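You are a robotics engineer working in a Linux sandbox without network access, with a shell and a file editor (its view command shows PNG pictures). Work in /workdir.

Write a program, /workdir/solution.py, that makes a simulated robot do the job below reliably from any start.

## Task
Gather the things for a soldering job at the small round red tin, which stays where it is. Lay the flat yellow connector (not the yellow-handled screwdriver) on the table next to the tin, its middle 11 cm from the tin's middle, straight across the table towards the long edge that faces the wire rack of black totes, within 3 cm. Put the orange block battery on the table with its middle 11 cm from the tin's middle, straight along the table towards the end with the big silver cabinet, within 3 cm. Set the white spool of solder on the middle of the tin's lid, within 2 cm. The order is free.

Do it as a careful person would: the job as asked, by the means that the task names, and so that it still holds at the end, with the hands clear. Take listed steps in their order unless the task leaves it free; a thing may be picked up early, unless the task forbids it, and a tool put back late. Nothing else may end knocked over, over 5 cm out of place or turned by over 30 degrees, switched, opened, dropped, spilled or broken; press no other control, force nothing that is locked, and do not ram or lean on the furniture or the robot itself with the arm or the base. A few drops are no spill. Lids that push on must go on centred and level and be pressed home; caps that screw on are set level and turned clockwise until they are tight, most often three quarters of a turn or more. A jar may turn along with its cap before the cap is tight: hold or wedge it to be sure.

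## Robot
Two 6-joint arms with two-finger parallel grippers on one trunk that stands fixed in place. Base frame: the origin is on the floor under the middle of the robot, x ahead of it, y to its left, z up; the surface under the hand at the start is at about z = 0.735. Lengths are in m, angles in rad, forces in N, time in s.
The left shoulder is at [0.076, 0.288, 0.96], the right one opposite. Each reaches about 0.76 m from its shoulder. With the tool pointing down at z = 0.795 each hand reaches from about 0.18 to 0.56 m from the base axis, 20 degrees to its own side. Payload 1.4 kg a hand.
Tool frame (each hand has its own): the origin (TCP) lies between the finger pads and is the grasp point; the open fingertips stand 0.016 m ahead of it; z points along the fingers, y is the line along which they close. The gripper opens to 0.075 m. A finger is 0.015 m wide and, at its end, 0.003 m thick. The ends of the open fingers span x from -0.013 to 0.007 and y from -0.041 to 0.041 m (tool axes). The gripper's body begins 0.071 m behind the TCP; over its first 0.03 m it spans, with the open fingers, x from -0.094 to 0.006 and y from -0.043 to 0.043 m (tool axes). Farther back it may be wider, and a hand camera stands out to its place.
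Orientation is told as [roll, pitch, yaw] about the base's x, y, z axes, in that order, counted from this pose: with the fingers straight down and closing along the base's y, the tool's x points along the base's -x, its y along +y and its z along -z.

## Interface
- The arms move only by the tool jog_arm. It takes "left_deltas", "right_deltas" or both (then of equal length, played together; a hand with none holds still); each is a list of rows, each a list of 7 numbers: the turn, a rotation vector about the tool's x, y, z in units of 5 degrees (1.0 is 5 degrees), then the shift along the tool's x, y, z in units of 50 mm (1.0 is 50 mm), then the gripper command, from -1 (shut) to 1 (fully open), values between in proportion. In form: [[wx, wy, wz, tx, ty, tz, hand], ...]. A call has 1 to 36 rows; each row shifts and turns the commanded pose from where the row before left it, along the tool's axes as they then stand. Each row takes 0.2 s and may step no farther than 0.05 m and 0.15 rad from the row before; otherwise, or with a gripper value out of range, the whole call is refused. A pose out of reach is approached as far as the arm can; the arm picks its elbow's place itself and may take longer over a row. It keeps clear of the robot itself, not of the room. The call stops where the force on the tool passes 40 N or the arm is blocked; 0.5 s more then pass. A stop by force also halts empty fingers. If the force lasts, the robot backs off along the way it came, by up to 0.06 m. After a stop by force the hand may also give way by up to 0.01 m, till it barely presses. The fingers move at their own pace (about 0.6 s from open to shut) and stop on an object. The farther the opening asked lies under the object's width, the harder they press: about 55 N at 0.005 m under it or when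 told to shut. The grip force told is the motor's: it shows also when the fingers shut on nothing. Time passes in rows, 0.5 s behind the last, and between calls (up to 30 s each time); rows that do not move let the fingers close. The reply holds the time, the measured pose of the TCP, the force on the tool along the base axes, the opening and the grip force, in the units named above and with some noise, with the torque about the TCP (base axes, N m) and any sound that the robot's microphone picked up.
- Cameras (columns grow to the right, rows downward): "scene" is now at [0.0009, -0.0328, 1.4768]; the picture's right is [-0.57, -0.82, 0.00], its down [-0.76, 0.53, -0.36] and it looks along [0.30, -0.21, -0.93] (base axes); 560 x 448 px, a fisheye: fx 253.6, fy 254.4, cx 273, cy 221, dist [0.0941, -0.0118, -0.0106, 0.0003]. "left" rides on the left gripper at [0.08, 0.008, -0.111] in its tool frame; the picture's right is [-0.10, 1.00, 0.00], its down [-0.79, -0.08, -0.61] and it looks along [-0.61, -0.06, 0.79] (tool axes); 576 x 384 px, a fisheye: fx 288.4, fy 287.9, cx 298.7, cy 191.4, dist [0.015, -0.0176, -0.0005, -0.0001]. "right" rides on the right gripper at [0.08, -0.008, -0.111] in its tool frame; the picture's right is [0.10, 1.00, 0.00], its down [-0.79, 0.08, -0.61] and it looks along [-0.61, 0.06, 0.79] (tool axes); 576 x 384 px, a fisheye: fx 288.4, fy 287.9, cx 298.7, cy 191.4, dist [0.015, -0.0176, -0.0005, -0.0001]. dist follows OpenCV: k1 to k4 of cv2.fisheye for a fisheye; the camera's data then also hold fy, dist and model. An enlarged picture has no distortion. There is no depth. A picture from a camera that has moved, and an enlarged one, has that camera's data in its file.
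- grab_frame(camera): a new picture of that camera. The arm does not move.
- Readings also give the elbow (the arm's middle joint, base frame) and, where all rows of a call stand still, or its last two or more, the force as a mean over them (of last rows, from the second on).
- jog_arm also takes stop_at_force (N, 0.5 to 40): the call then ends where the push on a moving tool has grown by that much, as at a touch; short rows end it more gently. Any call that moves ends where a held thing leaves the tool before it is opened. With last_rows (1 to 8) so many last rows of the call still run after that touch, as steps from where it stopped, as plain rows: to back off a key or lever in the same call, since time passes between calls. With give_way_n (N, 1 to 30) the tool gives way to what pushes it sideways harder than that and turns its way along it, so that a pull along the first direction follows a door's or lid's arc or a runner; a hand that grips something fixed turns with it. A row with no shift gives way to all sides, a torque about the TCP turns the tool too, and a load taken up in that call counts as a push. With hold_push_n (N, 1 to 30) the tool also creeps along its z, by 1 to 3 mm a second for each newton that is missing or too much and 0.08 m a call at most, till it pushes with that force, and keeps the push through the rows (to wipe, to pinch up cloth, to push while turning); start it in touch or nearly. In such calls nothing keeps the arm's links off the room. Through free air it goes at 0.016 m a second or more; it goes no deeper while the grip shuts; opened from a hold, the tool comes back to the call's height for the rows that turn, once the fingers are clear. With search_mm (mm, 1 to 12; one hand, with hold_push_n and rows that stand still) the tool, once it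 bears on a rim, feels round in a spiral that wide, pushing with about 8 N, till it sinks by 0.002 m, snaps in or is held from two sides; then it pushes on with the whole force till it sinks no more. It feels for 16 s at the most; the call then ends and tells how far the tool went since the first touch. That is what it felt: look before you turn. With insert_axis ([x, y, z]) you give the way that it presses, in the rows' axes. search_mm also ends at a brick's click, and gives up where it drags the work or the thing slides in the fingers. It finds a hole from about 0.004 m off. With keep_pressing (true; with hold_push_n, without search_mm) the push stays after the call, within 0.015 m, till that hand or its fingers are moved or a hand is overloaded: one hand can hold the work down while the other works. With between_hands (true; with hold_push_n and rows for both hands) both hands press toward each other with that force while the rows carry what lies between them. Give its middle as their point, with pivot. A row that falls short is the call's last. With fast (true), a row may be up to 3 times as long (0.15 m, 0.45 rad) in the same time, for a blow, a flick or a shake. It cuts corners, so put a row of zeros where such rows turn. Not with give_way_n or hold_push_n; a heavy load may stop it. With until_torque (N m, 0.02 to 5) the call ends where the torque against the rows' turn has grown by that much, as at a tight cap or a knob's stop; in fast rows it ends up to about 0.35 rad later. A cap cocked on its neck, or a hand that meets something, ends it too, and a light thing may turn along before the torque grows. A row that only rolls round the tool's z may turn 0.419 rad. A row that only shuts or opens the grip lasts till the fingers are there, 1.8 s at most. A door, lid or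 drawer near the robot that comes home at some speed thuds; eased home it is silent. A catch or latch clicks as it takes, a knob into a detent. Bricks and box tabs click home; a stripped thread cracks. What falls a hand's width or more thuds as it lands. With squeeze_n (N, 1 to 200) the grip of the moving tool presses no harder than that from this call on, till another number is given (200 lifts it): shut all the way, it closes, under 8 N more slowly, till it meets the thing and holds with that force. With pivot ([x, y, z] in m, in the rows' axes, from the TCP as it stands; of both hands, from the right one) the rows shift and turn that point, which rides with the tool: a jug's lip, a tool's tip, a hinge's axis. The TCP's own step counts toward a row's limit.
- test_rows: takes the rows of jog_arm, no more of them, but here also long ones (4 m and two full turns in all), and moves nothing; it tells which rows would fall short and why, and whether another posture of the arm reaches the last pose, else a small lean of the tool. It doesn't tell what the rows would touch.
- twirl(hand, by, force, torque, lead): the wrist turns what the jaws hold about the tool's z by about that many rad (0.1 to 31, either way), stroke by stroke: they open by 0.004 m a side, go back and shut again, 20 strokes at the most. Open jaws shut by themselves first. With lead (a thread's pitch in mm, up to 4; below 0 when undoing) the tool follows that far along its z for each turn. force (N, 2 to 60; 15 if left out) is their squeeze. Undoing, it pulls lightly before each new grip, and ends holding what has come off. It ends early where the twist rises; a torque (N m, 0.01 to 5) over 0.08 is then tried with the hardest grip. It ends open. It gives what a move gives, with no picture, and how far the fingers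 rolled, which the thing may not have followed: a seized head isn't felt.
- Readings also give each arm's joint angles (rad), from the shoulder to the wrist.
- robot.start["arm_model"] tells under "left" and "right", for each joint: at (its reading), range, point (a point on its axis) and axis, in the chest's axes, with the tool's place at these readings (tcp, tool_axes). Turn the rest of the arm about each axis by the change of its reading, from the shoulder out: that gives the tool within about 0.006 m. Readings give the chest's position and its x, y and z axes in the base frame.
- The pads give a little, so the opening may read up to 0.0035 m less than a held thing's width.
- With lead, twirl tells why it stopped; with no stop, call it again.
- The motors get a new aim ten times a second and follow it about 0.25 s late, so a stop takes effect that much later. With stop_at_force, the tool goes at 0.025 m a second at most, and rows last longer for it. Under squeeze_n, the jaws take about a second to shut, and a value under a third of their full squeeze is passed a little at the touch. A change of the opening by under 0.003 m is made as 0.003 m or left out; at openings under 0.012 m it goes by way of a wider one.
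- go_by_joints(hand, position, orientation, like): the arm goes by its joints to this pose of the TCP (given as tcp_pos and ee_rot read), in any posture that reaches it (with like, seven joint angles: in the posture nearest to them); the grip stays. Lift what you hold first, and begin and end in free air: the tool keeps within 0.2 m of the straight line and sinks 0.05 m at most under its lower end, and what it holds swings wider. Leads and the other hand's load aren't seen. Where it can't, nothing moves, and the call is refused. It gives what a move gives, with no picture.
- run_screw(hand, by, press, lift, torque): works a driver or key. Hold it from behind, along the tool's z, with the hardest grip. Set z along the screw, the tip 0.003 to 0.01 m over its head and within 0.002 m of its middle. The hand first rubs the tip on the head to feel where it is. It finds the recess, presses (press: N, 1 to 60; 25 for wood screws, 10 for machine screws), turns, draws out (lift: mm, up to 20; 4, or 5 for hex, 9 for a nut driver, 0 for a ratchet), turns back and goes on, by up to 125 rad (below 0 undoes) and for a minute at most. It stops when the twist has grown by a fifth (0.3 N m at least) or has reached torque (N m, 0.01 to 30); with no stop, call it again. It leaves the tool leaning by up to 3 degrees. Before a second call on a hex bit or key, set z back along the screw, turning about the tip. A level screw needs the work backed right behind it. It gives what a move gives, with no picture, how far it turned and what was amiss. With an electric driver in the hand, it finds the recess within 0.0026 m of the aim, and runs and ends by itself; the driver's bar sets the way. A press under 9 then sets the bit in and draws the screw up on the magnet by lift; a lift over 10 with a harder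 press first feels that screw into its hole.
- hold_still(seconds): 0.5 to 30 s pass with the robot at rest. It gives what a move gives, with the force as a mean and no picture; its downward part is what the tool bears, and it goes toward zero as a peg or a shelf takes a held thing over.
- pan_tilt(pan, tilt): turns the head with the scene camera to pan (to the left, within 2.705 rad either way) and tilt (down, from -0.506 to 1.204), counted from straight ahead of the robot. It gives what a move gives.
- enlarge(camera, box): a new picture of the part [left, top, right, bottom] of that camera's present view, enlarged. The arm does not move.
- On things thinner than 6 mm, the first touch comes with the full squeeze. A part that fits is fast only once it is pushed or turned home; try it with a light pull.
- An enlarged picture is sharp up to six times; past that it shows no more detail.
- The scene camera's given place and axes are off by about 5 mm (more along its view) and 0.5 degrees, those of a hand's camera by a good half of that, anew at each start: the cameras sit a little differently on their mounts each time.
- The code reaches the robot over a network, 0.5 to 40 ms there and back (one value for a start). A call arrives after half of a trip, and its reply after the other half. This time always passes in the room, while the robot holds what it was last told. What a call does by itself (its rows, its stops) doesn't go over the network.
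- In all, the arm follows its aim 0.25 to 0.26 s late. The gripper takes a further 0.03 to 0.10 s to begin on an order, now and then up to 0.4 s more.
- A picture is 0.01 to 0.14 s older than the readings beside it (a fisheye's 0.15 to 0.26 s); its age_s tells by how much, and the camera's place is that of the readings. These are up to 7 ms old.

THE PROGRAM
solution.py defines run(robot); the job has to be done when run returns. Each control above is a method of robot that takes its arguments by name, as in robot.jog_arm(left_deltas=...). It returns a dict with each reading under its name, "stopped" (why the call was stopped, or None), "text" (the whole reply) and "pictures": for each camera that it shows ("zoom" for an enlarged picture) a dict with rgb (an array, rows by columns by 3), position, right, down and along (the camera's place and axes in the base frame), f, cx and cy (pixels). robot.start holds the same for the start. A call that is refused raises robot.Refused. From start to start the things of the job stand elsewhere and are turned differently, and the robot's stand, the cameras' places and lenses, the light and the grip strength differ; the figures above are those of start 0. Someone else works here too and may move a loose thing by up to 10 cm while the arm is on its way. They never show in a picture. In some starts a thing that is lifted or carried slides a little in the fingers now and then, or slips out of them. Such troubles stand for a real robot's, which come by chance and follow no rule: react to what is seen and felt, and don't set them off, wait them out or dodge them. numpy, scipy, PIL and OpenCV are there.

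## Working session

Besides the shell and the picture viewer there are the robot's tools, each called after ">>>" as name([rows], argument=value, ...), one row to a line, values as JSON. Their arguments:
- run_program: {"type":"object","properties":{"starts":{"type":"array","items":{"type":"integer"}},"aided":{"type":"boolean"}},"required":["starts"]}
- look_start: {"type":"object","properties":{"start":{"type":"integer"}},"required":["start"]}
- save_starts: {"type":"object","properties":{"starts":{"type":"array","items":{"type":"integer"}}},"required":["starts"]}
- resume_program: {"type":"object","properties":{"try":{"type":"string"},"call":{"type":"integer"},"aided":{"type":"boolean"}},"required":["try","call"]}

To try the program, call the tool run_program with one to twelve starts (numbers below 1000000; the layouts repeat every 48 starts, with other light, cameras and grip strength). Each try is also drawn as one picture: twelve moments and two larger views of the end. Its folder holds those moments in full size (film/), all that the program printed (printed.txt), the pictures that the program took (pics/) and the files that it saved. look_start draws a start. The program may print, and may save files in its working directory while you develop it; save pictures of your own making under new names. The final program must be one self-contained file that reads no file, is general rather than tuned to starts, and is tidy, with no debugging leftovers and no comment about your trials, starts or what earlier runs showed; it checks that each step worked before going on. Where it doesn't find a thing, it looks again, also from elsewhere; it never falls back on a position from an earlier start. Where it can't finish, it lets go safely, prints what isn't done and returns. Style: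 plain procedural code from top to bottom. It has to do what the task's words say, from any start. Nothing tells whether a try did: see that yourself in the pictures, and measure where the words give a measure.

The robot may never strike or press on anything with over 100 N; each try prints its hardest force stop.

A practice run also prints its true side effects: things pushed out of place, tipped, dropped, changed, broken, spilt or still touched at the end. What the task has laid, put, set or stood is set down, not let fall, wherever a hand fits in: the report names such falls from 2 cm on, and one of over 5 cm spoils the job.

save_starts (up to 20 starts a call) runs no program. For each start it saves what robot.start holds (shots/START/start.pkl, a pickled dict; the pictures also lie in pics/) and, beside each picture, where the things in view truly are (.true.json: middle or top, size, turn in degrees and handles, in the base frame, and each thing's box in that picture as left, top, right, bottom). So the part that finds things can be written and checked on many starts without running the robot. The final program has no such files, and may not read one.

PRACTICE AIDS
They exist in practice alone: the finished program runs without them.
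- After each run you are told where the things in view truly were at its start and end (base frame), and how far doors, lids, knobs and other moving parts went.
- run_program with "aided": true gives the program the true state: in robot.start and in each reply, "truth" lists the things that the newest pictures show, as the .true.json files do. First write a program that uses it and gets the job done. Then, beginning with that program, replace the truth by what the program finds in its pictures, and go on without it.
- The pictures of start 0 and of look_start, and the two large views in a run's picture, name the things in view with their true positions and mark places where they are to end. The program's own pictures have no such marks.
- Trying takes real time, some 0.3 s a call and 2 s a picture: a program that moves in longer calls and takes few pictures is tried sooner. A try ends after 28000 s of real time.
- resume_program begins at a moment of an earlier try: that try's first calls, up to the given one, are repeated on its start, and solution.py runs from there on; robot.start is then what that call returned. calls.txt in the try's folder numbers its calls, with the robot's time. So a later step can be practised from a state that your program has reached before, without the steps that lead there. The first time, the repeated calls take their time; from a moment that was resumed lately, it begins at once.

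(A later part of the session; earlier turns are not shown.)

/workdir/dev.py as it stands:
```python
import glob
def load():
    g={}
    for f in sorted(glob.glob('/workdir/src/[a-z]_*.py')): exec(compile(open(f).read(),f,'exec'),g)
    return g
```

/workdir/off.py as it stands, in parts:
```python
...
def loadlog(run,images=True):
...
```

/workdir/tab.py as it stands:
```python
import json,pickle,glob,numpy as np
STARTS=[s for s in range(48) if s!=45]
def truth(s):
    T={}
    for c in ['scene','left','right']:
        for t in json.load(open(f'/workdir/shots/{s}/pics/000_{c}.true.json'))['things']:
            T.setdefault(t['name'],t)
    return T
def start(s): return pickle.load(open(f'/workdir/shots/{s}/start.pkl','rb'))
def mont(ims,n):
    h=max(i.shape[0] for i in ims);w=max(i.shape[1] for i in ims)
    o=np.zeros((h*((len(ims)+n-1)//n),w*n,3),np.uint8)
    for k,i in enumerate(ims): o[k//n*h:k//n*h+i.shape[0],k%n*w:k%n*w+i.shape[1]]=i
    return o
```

```bash
cd /workdir && cat src/f_job.py src/z_dev.py build.py rep.py
```

```text
# ---------------------------------------------- looking with the hand's camera

def hand_outlines(cell, hand, thing, within):
    """Outlines of a thing's colour in a close picture of where it should be."""
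    camera = hand_camera(cell, hand)
    if not in_view(camera, thing.middle, 20):
        return []
    close = enlarged(cell, hand, camera, thing.middle, 0.04 + within)
    return outlines(close, thing.kind, thing.middle, within + 0.015, hidden_pixels(cell, close, thing.kind, thing.middle))


def hand_fit(sights, pivot, spread, start):
    """The hand's shift and turn and the loose thing's slide that explain these (outline, thing) pairs."""
    def corrected(values):
        turn = matrix(values[3:6])
        return [(SimpleNamespace(camera=moved_camera(outline.camera, values[:3], turn, pivot), rim=outline.rim @ turn.T,
                                 patch=outline.patch, hidden=outline.hidden),
                 thing if thing.kind == "tin" else shifted(thing, values[6:])) for outline, thing in sights]

    values = best_fit(lambda trial: [rim_gaps(outline.camera["position"], outline.rim, thing)
                                     for outline, thing in corrected(trial)], spread, start)
    draw_fit(corrected(values))  #dev
    return min(match(*sight) for sight in corrected(values)), values


def correct_hand(cell, hand, kinds, doubt):
    """Correct the hand's error, and a loose thing's place, by what its camera sees. Tells what it saw."""
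    cell.readings = cell.robot.hold_still(seconds=0.5)
    pivot = true_pose(cell, hand)[0]
    spread = np.array([0.01] * 3 + [3 * DEGREE] * 3 + [0.005, 0.005, 8 * DEGREE]) * doubt
    sights = []
    for kind in kinds:
        thing, fits = cell.things[kind], []
        for outline in hand_outlines(cell, hand, thing, 0.03):
            offset = patch_middle(thing, outline.camera["position"]) - outline.camera["position"]
            for shift in np.zeros(3), offset - length(offset) * outline.ray:
                fits.append((*hand_fit([(outline, thing)], pivot, spread, np.r_[shift, np.zeros(6)]), outline))
        score, values, outline = max(fits, key=lambda fit: fit[0], default=(0, None, None))
        say('  saw', kind, round(score, 2), values is not None and values * UNITS, level=1)  #dev
        if score > 0.5:
            sights.append((outline, thing, values))
    if len(sights) > 1:
        start = sights[1][2].copy()
        start[6:] = sights[0][2][6:] + np.r_[(start - sights[0][2])[:2], 0]
        score, values = hand_fit([sight[:2] for sight in sights], pivot, spread, start)
        say('  both', round(score, 2), values * UNITS, level=1)  #dev
        sights = [(*sight[:2], values) for sight in sights] if score > 0.5 else sights[:1]
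    if sights:
        _, thing, values = sights[0]
        shift, turn = cell.error[hand]
        cell.error[hand] = shift + values[:3], matrix(values[3:6]) @ turn
        cell.things[thing.kind] = thing if thing.kind == "tin" else shifted(thing, values[6:])
    say('  error', cell.error[hand][0] * 1000, vector(cell.error[hand][1]) / DEGREE, level=1)  #dev
    return [thing.kind for _, thing, _ in sights]


def measured_hold(cell, hand, hold):
    """The hold as the hand's camera shows it; a thing may have turned or slid in the fingers."""
    pose = true_pose(cell, hand)

    def slid(values):
        turn = matrix(values[3:])
        return new_thing(hold.kind, PAD + values[:3] + turn @ (hold.middle - PAD), turn @ hold.axes)

    # The fingers tend to square a thing up; that is the second guess.
    line = hold.axes[:, np.abs(hold.axes[1]).argmax()]
    squared = np.r_[0, 0, 0, np.cross(line, [0, np.sign(line[1]), 0]) * (hold.kind not in ROUND)]
    spread = [0.006, 0.003, 0.006, 6 * DEGREE, 8 * DEGREE, 6 * DEGREE]
    best, best_score = hold, 0.45
    for outline in hand_outlines(cell, hand, held_thing(hold, pose), 0.02):
        for guess in np.zeros(6), squared:
            values = guess + best_fit(lambda trial: [rim_gaps(outline.camera["position"], outline.rim,
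                                                              held_thing(slid(guess + trial), pose))], spread)
            score = match(outline, held_thing(slid(values), pose))
            draw_fit([(outline, held_thing(slid(values), pose))])  #dev
            say('  hold', round(score, 2), values * UNITS[:6], level=1)  #dev
            if score > best_score:
                best, best_score = slid(values), score
    say('  held at', describe(cell, held_thing(best, pose)), true_height(held_thing(best, pose)), level=1)  #dev
    return best


# ------------------------------------------------------------ moving a thing

def check_grip(cell, hand, kind):
    if grip_width(cell, hand) < 0.008:
        cell.held = None
        raise Setback(f"the {kind} is not in the fingers")


def reach_for(cell, plan):
    """Bring the open fingers round a thing, looking on the way. Gives the plan as it then stands."""
    hand, kind = plan.hand, plan.hold.kind

    def station(rise):
        return raised(cell, hand, pose_on(cell.things[kind], plan.hold), rise)

    def look(doubt):
        if kind not in correct_hand(cell, hand, [kind, "tin"], doubt):
            raise Setback(f"the {kind} is not where it was")

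    cell.opening[hand] = WIDEST
    travel(cell, hand, way_in(cell, hand, station(LOOK_HEIGHTS[0])))
    look(1.0)
    plan = best_plan(cell, cell.things[kind], plan.spot, [hand], true_pose(cell, hand)[1])
    if plan is None:
        raise Setback(f"there is no room to grip the {kind}")
    if miss_of(cell, hand, station(LOOK_HEIGHTS[0])) > 0.03:
        travel(cell, hand, [joints_at(cell, hand, station(LOOK_HEIGHTS[0]))], 0.02)
        look(0.7)
    set_opening(cell, hand, plan.opening)
    ease(cell, hand, station(LOOK_HEIGHTS[1]), 0.004)
    look(0.5)
    ease(cell, hand, station(0.03), 0.003)
    ease(cell, hand, station(0), 0.003)
    look(0.3)
    ease(cell, hand, station(0), 0.003)
    return plan


def pick_up(cell, plan):
    hand, kind = plan.hand, plan.hold.kind
    plan.hold = hold_of(cell.things[kind], true_pose(cell, hand))
    set_opening(cell, hand, 0)
    say('  grip', grip_width(cell, hand), cell.readings[hand + '_grasp_force'], level=1)  #dev
    check_grip(cell, hand, kind)
    cell.held = kind
    lift(cell, hand, 0.05)
    check_grip(cell, hand, kind)


def set_down(cell, hand, pose):
    """Lower a held thing till it rests at this TCP pose, and let go."""
    ease(cell, hand, raised(cell, hand, pose, 0.012), 0.003)
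    for _ in range(8):  #dev
        stopped = jog(cell, hand, [(cell.command[hand][0] - 0.003 * UP, cell.command[hand][1])], 0.003, stop_at_force=12)  #dev
        say('   down', (true_pose(cell, hand)[0] - pose[0]) * 1000, 'lead', (cell.command[hand][0] - read_pose(cell, hand)[0]) * 1000, cell.readings[hand + "_force"], level=2)  #dev
        if stopped:  #dev
            break  #dev


def carry_over(cell, plan):
    """Carry the held thing to its spot and set it down there."""
    hand, hold = plan.hand, plan.hold

    def placing():
        end, cost = best_placing(cell, hand, hold, plan.spot, plan.opening, true_pose(cell, hand))
        say('  placing', round(cost, 2), tell_pose(end), level=1)  #dev
        if not np.isfinite(cost):
            raise Setback(f"there is no room to set the {hold.kind} down")
        return end

    cell.readings = cell.robot.hold_still(seconds=0.5)
    hold = measured_hold(cell, hand, hold)
    over, cost = best_carry(cell, hand, hold, true_pose(cell, hand), placing())
    if not np.isfinite(cost):
        raise Setback(f"there is no way to carry the {hold.kind}")
    travel(cell, hand, [joints_at(cell, hand, pose) for pose in over], 0.02)
    check_grip(cell, hand, hold.kind)
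    cell.things[hold.kind] = held_thing(hold, true_pose(cell, hand))
    correct_hand(cell, hand, ["tin"], 0.7)
    hold = measured_hold(cell, hand, hold)
    end = placing()
    ease(cell, hand, raised(cell, hand, end, 0.04), 0.005)
    set_down(cell, hand, end)
    check_grip(cell, hand, hold.kind)
    cell.things[hold.kind] = held_thing(hold, true_pose(cell, hand))


def withdraw(cell, hand, opening):
    set_opening(cell, hand, opening)
    cell.held = None
    lift(cell, hand, 0.08)
    cell.opening[hand] = WIDEST
    park(cell, hand)


# ------------------------------------------------------------------- the job

def spot_for(cell, kind):
    """The point that a thing is to rest on. Seen from the table, the cabinet is to the right of the rack."""
    under_tin = np.r_[cell.things["tin"].middle[:2], TABLE]
    return under_tin + {"connector": BESIDE_TIN * cell.toward_rack,
                        "battery": BESIDE_TIN * np.cross(cell.toward_rack, UP),
                        "spool": SIZE["tin"][2] * UP}[kind]


def run(robot):
    cell = new_cell(robot)
    for hand in SIDE:
        park(cell, hand)
    survey(cell, ["tin"])
    ahead = bearing_of(cell.things["tin"].middle)
    cell.home_pan = ahead - np.copysign(STEREO_PAN / 2, ahead)
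    cell.toward_rack = find_rack(cell)
    survey(cell, SIZE)
    map_clutter(cell)
    for kind in "battery", "connector", "spool":
        plan = best_plan(cell, cell.things[kind], spot_for(cell, kind), SIDE)
        if plan is None:
            continue
        try:
            plan = reach_for(cell, plan)
            pick_up(cell, plan)
            carry_over(cell, plan)
        except Setback as setback:
            print(setback)
            say('SETBACK', setback)  #dev
        withdraw(cell, plan.hand, plan.opening)
        survey(cell, SIZE)


# ---- development only
import pickle, time, traceback
np.set_printoptions(precision=1, suppress=True, linewidth=200)
NAME = {'tin': 'flux tin lid', 'spool': 'solder spool', 'battery': 'block battery', 'connector': 'thermocouple connector'}
TRUTH = {}
NOTES = []
VERBOSE = 0
SHOWN = [0]
LOG = []


def say(*a, level=0):
    line = f"[{len(LOG)}] " + ' '.join(str(np.array(x) if isinstance(x, list) and x and isinstance(x[0], float) else x) for x in a)
    NOTES.append(line)
    if level <= VERBOSE - 1:
        print(line)


def describe(cell, thing):
    o = f"{thing.middle * 1000} yaw {bearing_of(thing.axes[:, 0] if upright(thing) else thing.axes[:, 2]) / DEGREE:.0f} {'' if upright(thing) else 'LYING'}"
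    t = TRUTH.get(NAME[thing.kind])
    if t:
        o += f" err {(thing.middle - t['centre'])[:2] * 1000} trueyaw {t['yaw']}"
    return o


def show(name, rgb, *masks):
    im = rgb.copy()
    for m, c in zip(masks, [(255, 0, 255), (0, 0, 255), (0, 255, 0)]):
        im[m] = 0.5 * im[m] + 0.5 * np.array(c)
    SHOWN[0] += 1
    cv2.imwrite(f'dbg_{SHOWN[0]:02d}_{name}.jpg', im[..., ::-1])


def show_heights(h):
    im = cv2.applyColorMap(np.clip(h / 0.08 * 255, 0, 255).astype(np.uint8), cv2.COLORMAP_TURBO)[::-1, ::-1, ::-1]
    show('heights', cv2.resize(im, None, fx=3, fy=3, interpolation=cv2.INTER_NEAREST))


UNITS = np.array([1000] * 3 + [1 / DEGREE] * 3 + [1000, 1000, 1 / DEGREE])
FITS = []


def tell_pose(pose):
    p, R = pose
    head = np.arctan2(-R[0, 1], R[1, 1]); z = turned('z', -head) @ R[:, 2]
    return f"{p * 1000} head {head / DEGREE:.0f} tilt {np.arctan2(z[0], np.hypot(z[1], z[2])) / DEGREE:.0f} bank {np.arcsin(R[2, 1]) / DEGREE:.0f}"


def tell_plan(cell, thing, plan):
    pose = pose_on(thing, plan.hold); h = plan.hand
    g = [gaps(cell, carried(pose, pts), [thing.kind]) for pts in (hand_points(h), both_fingers(plan.opening))]
    low = carried(pose, hand_points(h))[:, 2].min() - TABLE
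    pad = (pose[0] + pose[1] @ PAD - thing.middle) @ thing.axes
    return (f"{h} cost {plan.cost:.1f} (place {plan.note[0]:.1f}) {tell_pose(pose)} pad {pad * 1000} open {plan.opening * 1000:.0f} gaps {np.array(g + [low]) * 1000}"
            f" spare {joints_for(h, *as_read(cell, h, pose))[1] * 1000:.0f} -> {tell_pose(plan.note[1])}")


def true_height(thing):
    t = TRUTH.get(NAME[thing.kind])
    return f"dz {(thing.middle[2] - t['centre'][2]) * 1000:.1f} tilt {np.arccos(min(1, abs(thing.axes[2, 2]))) / DEGREE:.0f} truetilt {t.get('tilt')}" if t else ''


def draw_fit(sights):
    for ol, th in sights:
        sc = match(ol, th); key = (len(LOG), th.kind)
        if FITS and FITS[-1][0] == key:
            if FITS[-1][1] >= sc:
                continue
            FITS.pop()
        im = ol.camera['rgb'].copy(); im[ol.hidden] = im[ol.hidden] * .7 + np.array([0, 0, 70])
        for part in shape_of(th):
            cv2.polylines(im, [cv2.convexHull(to_pixels(ol.camera, part).round().astype(np.int32))], True, (255, 0, 255), 1)
        for p in to_pixels(ol.camera, ol.camera['position'] + ol.rim):
            cv2.circle(im, tuple(map(int, p.round())), 2, (0, 255, 0), -1)
        im = cv2.resize(im, (320, 320), interpolation=cv2.INTER_AREA)
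        cv2.putText(im, f'{len(LOG)} {sc:.2f}', (5, 20), 0, .6, (255, 255, 0), 2)
        FITS.append((key, sc, im))


def save_fits():
    if FITS:
        o = np.zeros((320 * ((len(FITS) + 5) // 6), 320 * 6, 3), np.uint8)
        for k, f in enumerate(FITS):
            o[k // 6 * 320:k // 6 * 320 + 320, k % 6 * 320:k % 6 * 320 + 320] = f[2]
        cv2.imwrite('fits.jpg', o[..., ::-1])


class Log:
    def __init__(s, robot):
        s.r = robot; s.start = robot.start; s.Refused = robot.Refused
        s.keep('start', {}, robot.start)

    def keep(s, n, k, r):
        for t in r.get('truth', []) or []:
            TRUTH[t['name']] = t
        r = dict(r); r['pictures'] = {c: {a: b for a, b in p.items() if a != 'rgb'} for c, p in (r.get('pictures') or {}).items()}
        LOG.append((n, k, r))

    def __getattr__(s, n):
        f = getattr(s.r, n)

        def g(**k):
            r = f(**k); s.keep(n, k, r)
            return r
        return g


plain_run = globals().get('run')


def run(robot):
    try:
        plain_run(Log(robot))
    except Exception:
        NOTES.append(traceback.format_exc()); print(traceback.format_exc()[-900:])
    finally:
        save_fits()
        pickle.dump(LOG, open('log.pkl', 'wb'))
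        open('notes.txt', 'w').write('\n'.join(NOTES) + '\n')
import glob,sys,re
mode=sys.argv[1] if len(sys.argv)>1 else 'dev'
src=''.join(open(f).read() for f in sorted(glob.glob('/workdir/src/[a-y]_*.py')))
if mode=='final':
    src=''.join(l for l in src.splitlines(True) if not l.rstrip().endswith('#dev'))
else:
    for f in sys.argv[2:]: src+='\n\n'+open(f).read()
    src+=open('/workdir/src/z_dev.py').read()
compile(src,'solution.py','exec')
open('/workdir/solution.py','w').write(src); print(len(src.splitlines()),'lines')
import dev,os,sys,time,glob; from off import loadlog,mont
G=dev.load(); globals().update({k:v for k,v in G.items() if k!='__builtins__'})
class Replay:
    def __init__(s,run,i=1):
        s.L=loadlog(run); s.i=i; s.start=s.L[0][2]; s.Refused=KeyError
        for n,k,r in s.L[:i]:
            for t in r.get('truth',[]): G['TRUTH'][t['name']]=t
    def __getattr__(s,n):
        def g(**k):
            if n=='enlarge':
                j=s.i; C=[]
                while j<len(s.L) and s.L[j][0] in('enlarge','grab_frame'):
                    if s.L[j][0]==n: C.append(s.L[j])
                    j+=1
                m,kk,r=min(C,key=lambda c:np.abs(np.array(c[1]['box'])-k['box']).sum())
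            else:
                while s.L[s.i][0]!=n: s.i+=1
                m,kk,r=s.L[s.i]; s.i+=1
            for t in r.get('truth',[]): G['TRUTH'][t['name']]=t
            return r
        return g
def cell_at(run,i):
    """cell as it was after call i, with things from the truth unless given"""
    rb=Replay(run,i+1); cell=new_cell(rb); cell.readings=rb.L[i][2]['state']
    cell.command={h:read_pose(cell,h) for h in SIDE}
    return cell
```

```bash
cd /workdir && ls runs runs/010_start14; cat runs/010_start14/notes.txt | cut -c1-260; echo ------; tail -30 runs/010_start5/notes.txt | cut -c1-240; cat off.py dev.py
```

```text
runs:
002_start1
005_start0
006_start0
007_start14
007_start21
007_start30
007_start36
008_start14
008_start21
008_start30
008_start36
009_start14
009_start30
009_start36
009_start5
010_start14
010_start30
010_start5

runs/010_start14:
calls.txt
dbg_01_edge.jpg
dbg_02_bare.jpg
dbg_03_heights.jpg
film
film.png
fits.jpg
log.pkl
notes.txt
pics
printed.txt
solution.py
[3]    park lead [-0.3  0.2  0.6]
[4]    park lead [-0.4  0.   0.5]
[6]    park lead [-0.8 -1.6  0.4]
[7]    park lead [-0.8 -1.4  0.4]
[10] find scene tin [401.5 -50.3 764.5] yaw 7  err [-8.5 -0.3] trueyaw -90.0 0.99
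[16] rack 179.2 [np.int64(0), np.int64(6042)]
[19] find scene tin [399.9 -52.  764.5] yaw -3  err [-10.1  -2. ] trueyaw -90.0 1.0
[21] find scene spool [ 287.6 -244.2  750.5] yaw 4  err [-9.4  1.8] trueyaw -11.0 0.99
[24] find scene battery [355.4 139.5 759. ] yaw -12  err [-7.6 -4.5] trueyaw 168.0 0.99
[26] find scene connector [686.1   7.5 746. ] yaw -14  err [-20.9  -3.5] trueyaw -104.0 0.78
[38] warp [-2 -5] [  1.   -0.   -3.4   0.    1.  -14.5]
[38] plan battery right cost 0.9 (place 0.2) [354.2 133.6 766.4] head 78 tilt 18 bank 0 pad [0. 0. 2.] open 56 gaps [ 70.3 113.9  97.1] spare 40 -> [ 397.4 -167.8  766.4] head 80 tilt 18 bank 0
[42]   saw battery 1.0 [-6.   0.7 -6.  -0.9 -2.2  0.1  1.5 -0.1 -0.1]
[42]   saw tin 0 False
[42]   error [-6.   0.7 -6. ] [-0.9 -2.2  0.1]
[42] plan battery right cost 1.0 (place 0.2) [355.7 133.3 766.1] head 78 tilt 21 bank 0 pad [0. 0. 2.] open 56 gaps [ 63.5 119.   95.2] spare 45 -> [ 396.3 -167.8  766.1] head 70 tilt 21 bank 0
[43]    ease [-6.6  1.9 62.6] [-3.5 -2.2  0. ] lead [-0.9 -0.9 -3.3] [-4.  -4.8 -0.9]
[44]    ease [-0.4  0.2 -3.2] [-0.4  0.2 -0.1] lead [-0.5 -1.1 -0.1] [ 6.2  9.5 -0.5]
[46]   saw battery 1.0 [ 0.3  0.5 -1.6 -0.5 -0.2 -0.  -0.1 -0.1  0.1]
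[46]   saw tin 0 False
[46]   error [-5.7  1.2 -7.6] [-1.3 -2.3  0.1]
[46]    ease [-0.9  0.2 19. ] [-1.2  0.2 -0.1] lead [ 0.4 -0.5  1.1] [1.4 2.8 0.8]
[47]    ease [-1.  -1.   0.3] [-0.1  0.1  0.3] lead [1.4 0.5 0.8] [-2.5 -1.7  0.1]
[47]    ease [-1.  -1.  30.3] [-0.1  0.1  0.3] lead [1.4 0.5 0.8] [-2.5 -1.7  0.1]
[48]    ease [2.8 3.1 8. ] [ 0.7 -0.5  0.3] lead [-1.4 -2.7 -7.1] [-1.  -0.3  2. ]
[49]    ease [-0.1 -1.1 -2.7] [ 0.3 -0.  -0.1] lead [-1.3 -1.6 -4.4] [-6.9 -7.3  1.6]
[50]    ease [-0.8 -1.2 -2.4] [-0.4  0.5 -0. ] lead [-0.5 -0.5 -2. ] [-4.9 -5.4  0.9]
[51]    ease [ 0.3 -0.4 -2. ] [-0.1  0.2 -0.1] lead [-0.8 -0.1  0.1] [-0.8 -0.8  0.1]
[53]   saw battery 1.0 [ 0.6 -0.5 -0.3 -0.3  0.1 -0.  -0.1  0.1  0. ]
[53]   saw tin 0 False
[53]   error [-5.1  0.7 -7.9] [-1.6 -2.2  0.1]
[53]    ease [ 0.8 -0.8 -2.3] [-0.4  0.5 -0.1] lead [-0.6 -0.2  0.1] [ 0.  -0.1 -0.5]
[54]    ease [-1.  -1.1 -5.6] [-0.5  0.4  0. ] lead [0.4 0.9 5.7] [ 5.7  6.4 -1.1]
[55]    ease [-0.7 -0.4 -3.5] [-0.3  0.3  0. ] lead [1.  1.4 9.2] [ 4.8  5.1 -3.2]
[56]    ease [ 0.3 -0.7  0.4] [ 0.2 -0.2 -0.1] lead [0.7 2.1 8.9] [ 3.6  4.4 -1.7]
[57]   grip 0.0252 51.1
[60]   hold 0.99 [-1.2  1.8  1.4  3.1  0.5  1. ]
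[60]   hold 0.99 [-1.2  1.8  1.4  3.   0.5  1. ]
[60]   held at [354.4 139.3 804.2] yaw -14  err [-7.6 -2.7] trueyaw 168.0 dz -0.8 tilt 3 truetilt 1
[60]   placing 0.21 [ 398.2 -170.9  767.2] head 72 tilt 22 bank 2
[63]   saw tin 0 False
[63]   error [-5.1  0.7 -7.9] [-1.6 -2.2  0.1]
[64]   hold 0.99 [ 1.7 -0.8 -3.3 -1.5 -1.8 -0.2]
[64]   hold 1.0 [ 1.7 -1.2 -3.2 -3.6 -1.8 -1.5]
[64]   held at [ 397.5 -166.2  847.5] yaw -17  err [-7.5 -5.2] trueyaw 162.0 dz -2.5 tilt 3 truetilt 4
[64]   placing 0.16 [ 397.5 -167.6  764.9] head 69 tilt 20 bank -0
[64]    ease [-0.3 -4.5 48.3] [1.9 2.8 2.5] lead [1.  1.2 3.9] [ 3.9  1.7 -0.5]
[65]    ease [3.1 0.7 7.5] [ 1.1 -0.9  0.3] lead [-2.   0.5 -3.7] [-0.3 -1.2  1.7]
[66]    ease [-0.3 -0.1 -0.8] [-0.  -0.1 -0.2] lead [-1.7  0.5 -2.9] [ 0.3 -0.4  2.1]
[66]    ease [-0.3 -0.1 27.2] [-0.  -0.1 -0.2] lead [-1.7  0.5 -2.9] [ 0.3 -0.4  2.1]
[67]    ease [0.5 0.5 0.8] [ 0.1 -0.1 -0.2] lead [-2.1 -0.  -3.7] [0.9 0.1 1.9]
[68]    down [-0.   0.9  9.5] lead [-1.6 -0.4 -3.4] [-1.  -2.1  2.2]
[69]    down [0.2 0.7 7.5] lead [-1.8 -0.2 -4.4] [-0.1 -0.5  0.5]
[70]    down [0.8 1.1 4. ] lead [-2.4 -0.6 -3.9] [ 0.9 -0.4  1.1]
[71]    down [-0.3  0.6  0.6] lead [-1.3 -0.1 -3.5] [-0.3  0.2  2.1]
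[72]    down [ 0.7  0.9 -2.2] lead [-2.3 -0.4 -3.7] [ 0.3 -0.4  1.6]
[73]    down [ 0.9  0.7 -2.8] lead [-2.5 -0.2 -6.1] [-0.6 -0.1  2.9]
[74]    down [ 1.1  0.8 -3. ] lead [-2.7 -0.3 -8.9] [-0.8 -0.8  5.9]
[75]    down [ 1.3  0.9 -3.2] lead [ -2.9  -0.4 -11.7] [-2.2 -0.2  6.3]
[79]    park lead [-2.1 -1.8  0.5]
[80]    park lead [-1.3 -0.3 -0.1]
[83] find scene tin [399.8 -52.  764.5] yaw -2  err [-10.2  -2. ] trueyaw -90.0 1.0
[84] find scene spool [ 287.8 -244.1  750.5] yaw 5  err [-9.2  1.9] trueyaw -11.0 0.99
[85] find scene battery [ 398.6 -158.   759. ] yaw -23  err [-10.4   0. ] trueyaw 159.0 0.95
[86] find scene connector [686.    7.5 746. ] yaw -14  err [-21.   -3.5] trueyaw -104.0 0.88
[86] plan connector left cost 4.2 (place 0.6) [678.5   9.7 755.7] head -14 tilt 48 bank -10 pad [-0.  0.  8.] open 54 gaps [23.4 11.7 20.1] spare 6 -> [503.2 -50.6 758.7] head -20 tilt 44 bank -10
[89]   saw connector 0 False
[89]   saw tin 0 False
[89]   error [0. 0. 0.] [0. 0. 0.]
[89] SETBACK the connector is not where it was
[93]    park lead [-0.2  0.2 -0.1]
[94]    park lead [-0.2  0.3 -0.1]
[97] find scene tin [399.8 -51.9 764.5] yaw -1  err [-10.2  -1.9] trueyaw -90.0 1.0
[98] find scene spool [ 287.8 -244.1  750.5] yaw -2  err [-9.2  1.9] trueyaw -11.0 1.0
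[99] find scene battery [ 398.5 -157.9  759. ] yaw -23  err [-10.5   0.1] trueyaw 159.0 0.97
[100] find scene connector [686.    7.5 746. ] yaw -14  err [-21.   -3.5] trueyaw -104.0 0.88
[100] plan spool right cost 1.6 (place 0.4) [ 286.8 -249.7  761.2] head 80 tilt 15 bank 0 pad [0. 0. 5.] open 75 gaps [79.2 21.8 93.3] spare 306 -> [399.1 -57.5 820.2] head 82 tilt 15 bank 0
[103]   saw spool 1.0 [-5.5  2.  -2.4 -0.4 -1.4 -0.1  0.8  0.   0.7]
[104]   saw tin 1.0 [-4.5 -0.8 -3.4 -1.5 -1.8  1.4  0.   0.   0. ]
[104]   both 1.0 [-6.4  1.2 -1.3 -1.9 -1.6  0.7  0.3 -3.3 -0.3]
[104]   error [-6.4  1.2 -1.3] [-1.9 -1.6  0.7]
[104] plan spool right cost 1.6 (place 0.3) [ 287.2 -252.4  761.8] head 80 tilt 9 bank 0 pad [ 0. -0.  5.] open 75 gaps [76.3 23.4 96. ] spare 286 -> [399.2 -56.9 820.8] head 83 tilt 9 bank 0
[105]    ease [-4.6  3.8 65.2] [ 4.1 -3.3  0.7] lead [-2.2  0.1 -2.1] [ 0.3 -0.3  0.1]
[106]    ease [-1.1  0.4 -0.1] [0.3 0.3 0.2] lead [-1.1 -0.3 -2. ] [-0.9 -1.2  0.9]
[108]   saw spool 1.0 [ 0.8 -1.6 -1.3  1.2 -0.   0.  -0.5  0.4 -0.2]
[109]   saw tin 0.8 [ 0.4 -0.1 -0.7 -0.   0.1 -0.2  0.   0.   0. ]
[109]   both 0.8 [ 0.6 -2.  -0.6  0.2  0.1  0.  -0.8 -0.5 -0.1]
[109]   error [-5.8 -0.8 -1.9] [-1.7 -1.5  0.8]
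[109]    ease [ 0.1 -1.1 24.3] [0.6 0.5 0.3] lead [-1.  -0.3 -2. ] [-0.8 -0.9  0.9]
[110]    ease [0.8 0.7 1.2] [ 0.3 -0.2 -0.1] lead [-1.8 -1.  -3.2] [ 0.1 -0.8  2.2]
[110]    ease [ 0.8  0.7 31.2] [ 0.3 -0.2 -0.1] lead [-1.8 -1.  -3.2] [ 0.1 -0.8  2.2]
[111]    ease [-0.3 -0.3 -1.4] [-0.2  0.3 -0.2] lead [-1.6 -0.7 -1.8] [1.7 0.1 1.4]
[113]   saw spool 0.48 [ 0.6  0.  -0.2  0.3 -0.  -0.  -0.1  0.   0.1]
[114]   saw tin 0 False
[114]   error [-5.8 -0.8 -1.9] [-1.7 -1.5  0.8]
[114] SETBACK the spool is not where it was
[118]    park lead [ 0.  -1.   1.2]
[119]    park lead [-0.1 -0.6  0.9]
[122] find scene tin [399.8 -52.1 764.5] yaw 1  err [-10.2  -2.1] trueyaw -90.0 1.0
[123] find scene spool [ 287.8 -244.2  750.5] yaw 4  err [-9.2  1.8] trueyaw -11.0 1.0
[124] find scene battery [ 398.6 -157.9  759. ] yaw -23  err [-10.4   0.1] trueyaw 159.0 0.94
[125] find scene connector [686.    7.5 746. ] yaw -14  err [-21.   -3.5] trueyaw -104.0 0.88
------
[152]    down [0.3 1.2 8. ] lead [-2.5  3.  -0.7] [ 2.9 -1.3  0.3]
[153]    down [0.2 1.5 4.9] lead [-2.4  2.7 -0.6] [ 0.2 -0.2  1.1]
[154]    down [-0.3  1.5  1.7] lead [-1.9  2.7 -0.4] [-1.3  0.3 -0.7]
[155]    down [0.5 1.3 0.3] lead [-2.7  2.9 -2. ] [-0.8 -0.8  0.5]
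[156]    down [0.5 1.2 0.1] lead [-2.7  3.  -4.8] [ 0.5 -0.2  2.5]
[157]    down [ 0.9  1.2 -0.4] lead [-3.1  3.  -7.3] [-0.5 -0.8  4.5]
[158]    down [ 1.3  1.3 -0.8] lead [-3.5  2.9 -9.9] [ 1.2 -0.6  5.4]
[159]    down [ 1.4  1.1 -1.3] lead [ -3.6   3.1 -12.4] [-1.1 -1.5  8.5]
[163]    park lead [-0.4  1.6  1.2]
[164]    park lead [-0.6  1.7  1.5]
[170] find scene tin None 0.5
[171] find scene spool [356.3 221.3 809.5] yaw -1  err [6.3 6.3] trueyaw 53.0 1.0
[172] find scene battery [448.6 159.9 759. ] yaw 19  err [6.6 4.9] trueyaw -153.0 0.97
[173] find scene connector [442.1 309.3 746. ] yaw 33  err [3.1 5.3] trueyaw -57.0 0.98
[179] find scene tin None 0.5
[185] find scene tin None 0.5
Traceback (most recent call last):
  File "solution.py", line 1409, in run
    plain_run(Log(robot))
    ~~~~~~~~~^^^^^^^^^^^^
  File "solution.py", line 1293, in run
    survey(cell, SIZE)
    ~~~~~~^^^^^^^^^^^^
  File "solution.py", line 740, in survey
    travel(cell, hand, [np.r_[joints[0], PARKED[1:]], joints])
    ~~~~~~^^^^^^^^^^^^^^^^^^^^^^^^^^^^^^^^^^^^^^^^^^^^^^^^^^^^
  File "solution.py", line 579, in travel
    raise Setback(f"the {hand} arm did not get through: {stopped or 'it fell short'}")
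<run_path>.Setback: the left arm did not get through: it fell short

import pickle,json,glob,os,cv2,numpy as np
from kin import *
from tab import mont
np.set_printoptions(precision=4,suppress=True,linewidth=200)
def loadpic(path):
    c=json.load(open(path[:-4]+'.json'))
    c={k:(np.array(v) if isinstance(v,list) else v) for k,v in c.items()}
    c['rgb']=cv2.imread(path)[...,::-1].copy(); return c
def loadlog(run,images=True):
    L=pickle.load(open(f'{run}/log.pkl','rb'))
    F={c:sorted(glob.glob(f'{run}/pics/*_{c}.png'),key=lambda f:int(os.path.basename(f).split('_')[0])) for c in('scene','left','right','zoom')}
    last=None
    for i,(n,k,r) in enumerate(L):
        if 'left_tcp_pos' in r: last=r
        r['state']=last
        for c,p in r['pictures'].items():
            if F[c]:
                p['file']=F[c].pop(0)
                if images: p['rgb']=cv2.imread(p['file'])[...,::-1].copy()
    return L
def pose(r,h):
    r=r.get('state',r); return np.array(r[h+'_tcp_pos']),rot_of(r[h+'_ee_rot'])
import glob
def load():
    g={}
    for f in sorted(glob.glob('/workdir/src/[a-z]_*.py')): exec(compile(open(f).read(),f,'exec'),g)
    return g
```

View /workdir/runs/010_start14/fits.jpg

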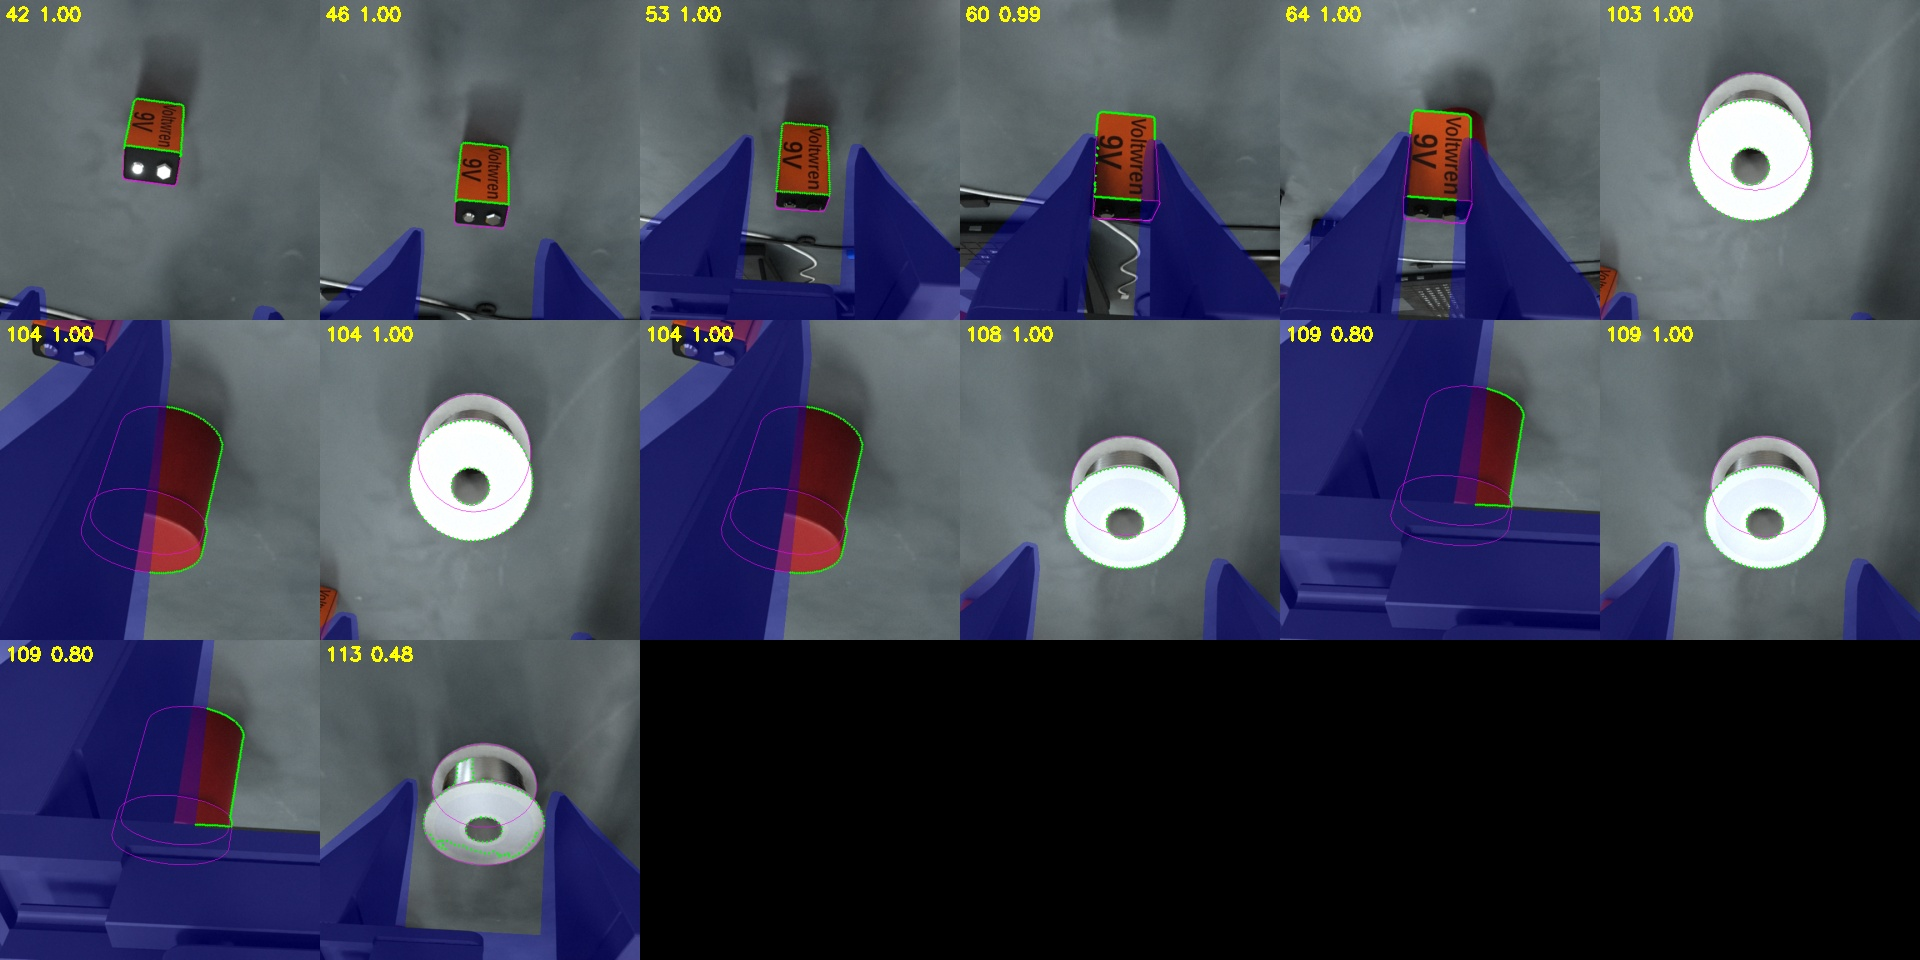

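```bash
cd /workdir && grep -v "ease\|down\|park lead" runs/010_start30/notes.txt | cut -c1-240; cat > t7.py <<'E'
from off import *
import sys
L=loadlog('runs/010_start14')
for i in range(86,92): print(i,L[i][0],{k:v for k,v in L[i][1].items() if 'deltas' not in k},[ (c,p.get('file')) for c,p in L[i][2]['pictures'].items()])
print(L[88][2]['state']['left_tcp_pos'],L[88][2]['state']['left_ee_rot'])
E
python t7.py
```

```text
[12] find scene tin [364.6 294.  764.5] yaw -1  err [3.6 4. ] trueyaw -45.0 1.0
[18] rack 45.0 [np.int64(5428), np.int64(0)]
[21] find scene tin [364.3 294.3 764.5] yaw -2  err [3.3 4.3] trueyaw -45.0 1.0
[22] find scene spool [297.8 134.2 750.5] yaw -3  err [3.8 4.2] trueyaw 123.0 1.0
[24] find scene battery [188.4 397.8 759. ] yaw 28  err [3.4 4.8] trueyaw 28.0 0.75
[26] find scene connector [561.3 576.5 746. ] yaw 31  err [1.3 3.5] trueyaw -59.0 1.0
[38] warp [ 5 -6] [ 1.   0.   5.4  0.   1.  -6. ]
[38] plan battery left cost 3.6 (place 0.6) [193.8 400.7 769. ] head 28 tilt -36 bank 0 pad [5.2 0.  2. ] open 47 gaps [20.6 70.2 36.2] spare 192 -> [444.2 222.2 769. ] head 70 tilt -36 bank 0
[41]   saw battery 0 False
[42]   saw tin 0.96 [ 2.4  7.7 -5.   3.  -4.   2.1  0.   0.   0. ]
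[42]   error [ 2.4  7.7 -5. ] [ 3.  -4.   2.1]
[42] SETBACK the battery is not where it was
[50] find scene tin [364.3 294.2 764.5] yaw -1  err [3.3 4.2] trueyaw -45.0 1.0
[51] find scene spool [297.7 134.  750.5] yaw -0  err [3.7 4. ] trueyaw 123.0 1.0
[56] find scene battery [188.3 397.7 759. ] yaw 28  err [3.3 4.7] trueyaw 28.0 0.75
[57] find scene connector [561.1 576.3 746. ] yaw 31  err [1.1 3.3] trueyaw -59.0 1.0
[57] plan connector left cost 1.0 (place 0.1) [555.4 572.8 758.4] head 31 tilt 27 bank 0 pad [0. 0. 8.] open 54 gaps [43.5 55.7 76.4] spare 39 -> [435.7 369.7 758.4] head 20 tilt 27 bank 0
[60]   saw connector 1.0 [ 4.8  6.7  3.8  1.2 -2.4  0.2 -1.2 -1.7 -1.1]
[60]   saw tin 0 False
[60]   error [4.8 6.7 3.8] [ 1.2 -2.4  0.2]
[60] plan connector left cost 1.1 (place 0.1) [553.9 571.1 758.1] head 30 tilt 30 bank 0 pad [0. 0. 8.] open 54 gaps [40.3 52.6 69.2] spare 51 -> [435.5 369.6 758.1] head 20 tilt 30 bank 0
[65]   saw connector 1.0 [-3.7  1.   1.7  0.  -1.   0.   0.9 -0.2 -0.1]
[65]   saw tin 0 False
[65]   error [1.1 7.7 5.5] [ 1.2 -3.3  0.3]
[73]   saw connector 1.0 [-1.7 -0.2  0.   0.1 -0.8 -0.   0.4  0.   0.1]
[73]   saw tin 0 False
[73]   error [-0.6  7.5  5.5] [ 1.3 -4.1  0.3]
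[74]   grip 0.0252 55.7
[77]   hold 0.89 [ 0.6  1.6 -1.  -1.4 -0.6  1.2]
[77]   hold 0.89 [ 0.6  1.6 -1.  -1.4 -0.6  1.2]
[77]   held at [555.1 572.6 780.4] yaw 30  err [0.1 1.6] trueyaw -59.0 dz 1.4 tilt 2 truetilt 1
[77]   placing 0.1 [436.2 369.1 758.2] head 20 tilt 30 bank -2
[79]   saw tin 0 False
[79]   error [-0.6  7.5  5.5] [ 1.3 -4.1  0.3]
[80]   hold 0.9 [ 0.5 -0.2  0.4  0.1  0.1 -0.1]
[80]   hold 0.9 [ 0.5 -0.1  0.4  0.1  0.1 -0.2]
[80]   held at [440.6 373.1 831. ] yaw 20  err [-1.4  5.1] trueyaw -69.0 dz -1.0 tilt 1 truetilt 3
[80]   placing 0.02 [436.3 369.3 758.8] head 20 tilt 30 bank -2
[99] find scene tin [364.2 294.2 764.5] yaw 1  err [3.2 4.2] trueyaw -45.0 1.0
[100] find scene spool [297.7 133.9 750.5] yaw -1  err [3.7 3.9] trueyaw 123.0 1.0
[104] find scene battery [188.3 397.7 759. ] yaw 28  err [3.3 4.7] trueyaw 28.0 0.74
[105] find scene connector [448.5 370.2 746. ] yaw 21  err [-0.5  3.2] trueyaw -69.0 1.0
[105] plan spool left cost 1.4 (place 0.3) [294.1 137.  762. ] head -40 tilt 6 bank 0 pad [-0.  0.  5.] open 75 gaps [42.1 83.2 97. ] spare 229 -> [360.5 297.1 821. ] head -39 tilt 6 bank 0
[108]   saw spool 1.0 [-4.  -1.2  1.5 -3.4 -2.9 -0.1  0.8  0.3  0.3]
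[109]   saw tin 1.0 [-7.9 -2.5 -0.  -2.7 -3.4  1.1  0.   0.   0. ]
[109]   both 1.0 [-6.5 -1.8  1.4 -3.1 -3.1  1.3 -1.2  0.6 -0.6]
[109]   error [-6.5 -1.8  1.4] [-3.1 -3.1  1.3]
[109] plan spool left cost 1.6 (place 0.5) [292.4 138.  758.5] head -40 tilt 12 bank 0 pad [0. 0. 2.] open 75 gaps [32.1 79.1 91.7] spare 234 -> [360.  297.5 817.5] head -38 tilt 12 bank 0
[113]   saw spool 1.0 [ 0.6  1.3  0.3 -0.7 -0.6  0.  -0.2 -0.3 -0.1]
[114]   saw tin 0.98 [ 0.7  0.8 -0.4  0.2 -0.3 -0.2  0.   0.   0. ]
[114]   both 0.98 [ 0.9  1.1  0.9 -0.2 -0.1 -0.2 -0.1 -0.4 -0.3]
[114]   error [-5.6 -0.6  2.3] [-3.3 -3.3  1.2]
[118]   saw spool 0.52 [ 0.8  0.3  0.4  0.3  0.2  0.  -0.2 -0.1 -0.2]
[118]   saw tin 0 False
[118]   error [-4.7 -0.3  2.7] [-3.1 -3.   1.2]
[119]   grip 0.0545 55.8
[122]   hold 0.3 [-5.   0.7  2.7  2.8 -9.2 -0.7]
[122]   hold 0.3 [-5.   0.7  2.7  2.8 -9.2 -0.7]
[122]   hold 0.32 [-3.5  3.1  2.  -1.4 -5.   0.8]
[122]   hold 0.32 [-3.5  3.1  2.  -1.4 -5.   0.8]
[122]   hold 0.16 [ 1.8  2.5  4.4 -2.3  9.6  0.8]
[122]   hold 0.16 [ 1.8  2.5  4.4 -2.3  9.6  0.8]
[122]   held at [289.2 139.4 791.4] yaw -3  err [1.2 2.4] trueyaw 124.0 dz 0.4 tilt 1 truetilt 2
[122]   placing 0.66 [362.3 297.5 818.2] head -38 tilt 12 bank -0
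[125]   saw tin 0.84 [ 3.1  5.9  1.3  0.8 -1.4  0.2  0.   0.   0. ]
[125]   error [-1.6  5.7  4. ] [-2.3 -4.4  1.3]
[126]   held at [365.  300.4 854.2] yaw 1  err [2.  3.4] trueyaw 127.0 dz 1.2 tilt 1 truetilt 2
[126]   placing 0.64 [362.3 297.5 818.2] head -38 tilt 12 bank -0
[148] find scene tin None 0.5
[149] find scene spool [367.3 295.2 809.5] yaw 1  err [4.3 5.2] trueyaw 127.0 1.0
[150] find scene battery [188.3 397.7 759. ] yaw 29  err [3.3 4.7] trueyaw 28.0 0.75
[151] find scene connector [449.  370.6 746. ] yaw 21  err [0.  3.6] trueyaw -69.0 1.0
[156] find scene tin None 0.5
[162] find scene tin None 0.5
Traceback (most recent call last):
  File "solution.py", line 1409, in run
    plain_run(Log(robot))
    ~~~~~~~~~^^^^^^^^^^^^
  File "solution.py", line 1293, in run
    survey(cell, SIZE)
    ~~~~~~^^^^^^^^^^^^
  File "solution.py", line 740, in survey
    travel(cell, hand, [np.r_[joints[0], PARKED[1:]], joints])
    ~~~~~~^^^^^^^^^^^^^^^^^^^^^^^^^^^^^^^^^^^^^^^^^^^^^^^^^^^^
  File "solution.py", line 579, in travel
    raise Setback(f"the {hand} arm did not get through: {stopped or 'it fell short'}")
<run_path>.Setback: the left arm did not get through: it fell short

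86 jog_arm {} []
87 jog_arm {} []
88 hold_still {'seconds': 0.5} []
89 jog_arm {} []
90 jog_arm {} []
91 jog_arm {} []
[0.674, 0.0105, 0.8818] [-0.262, -0.831, -0.056]
```

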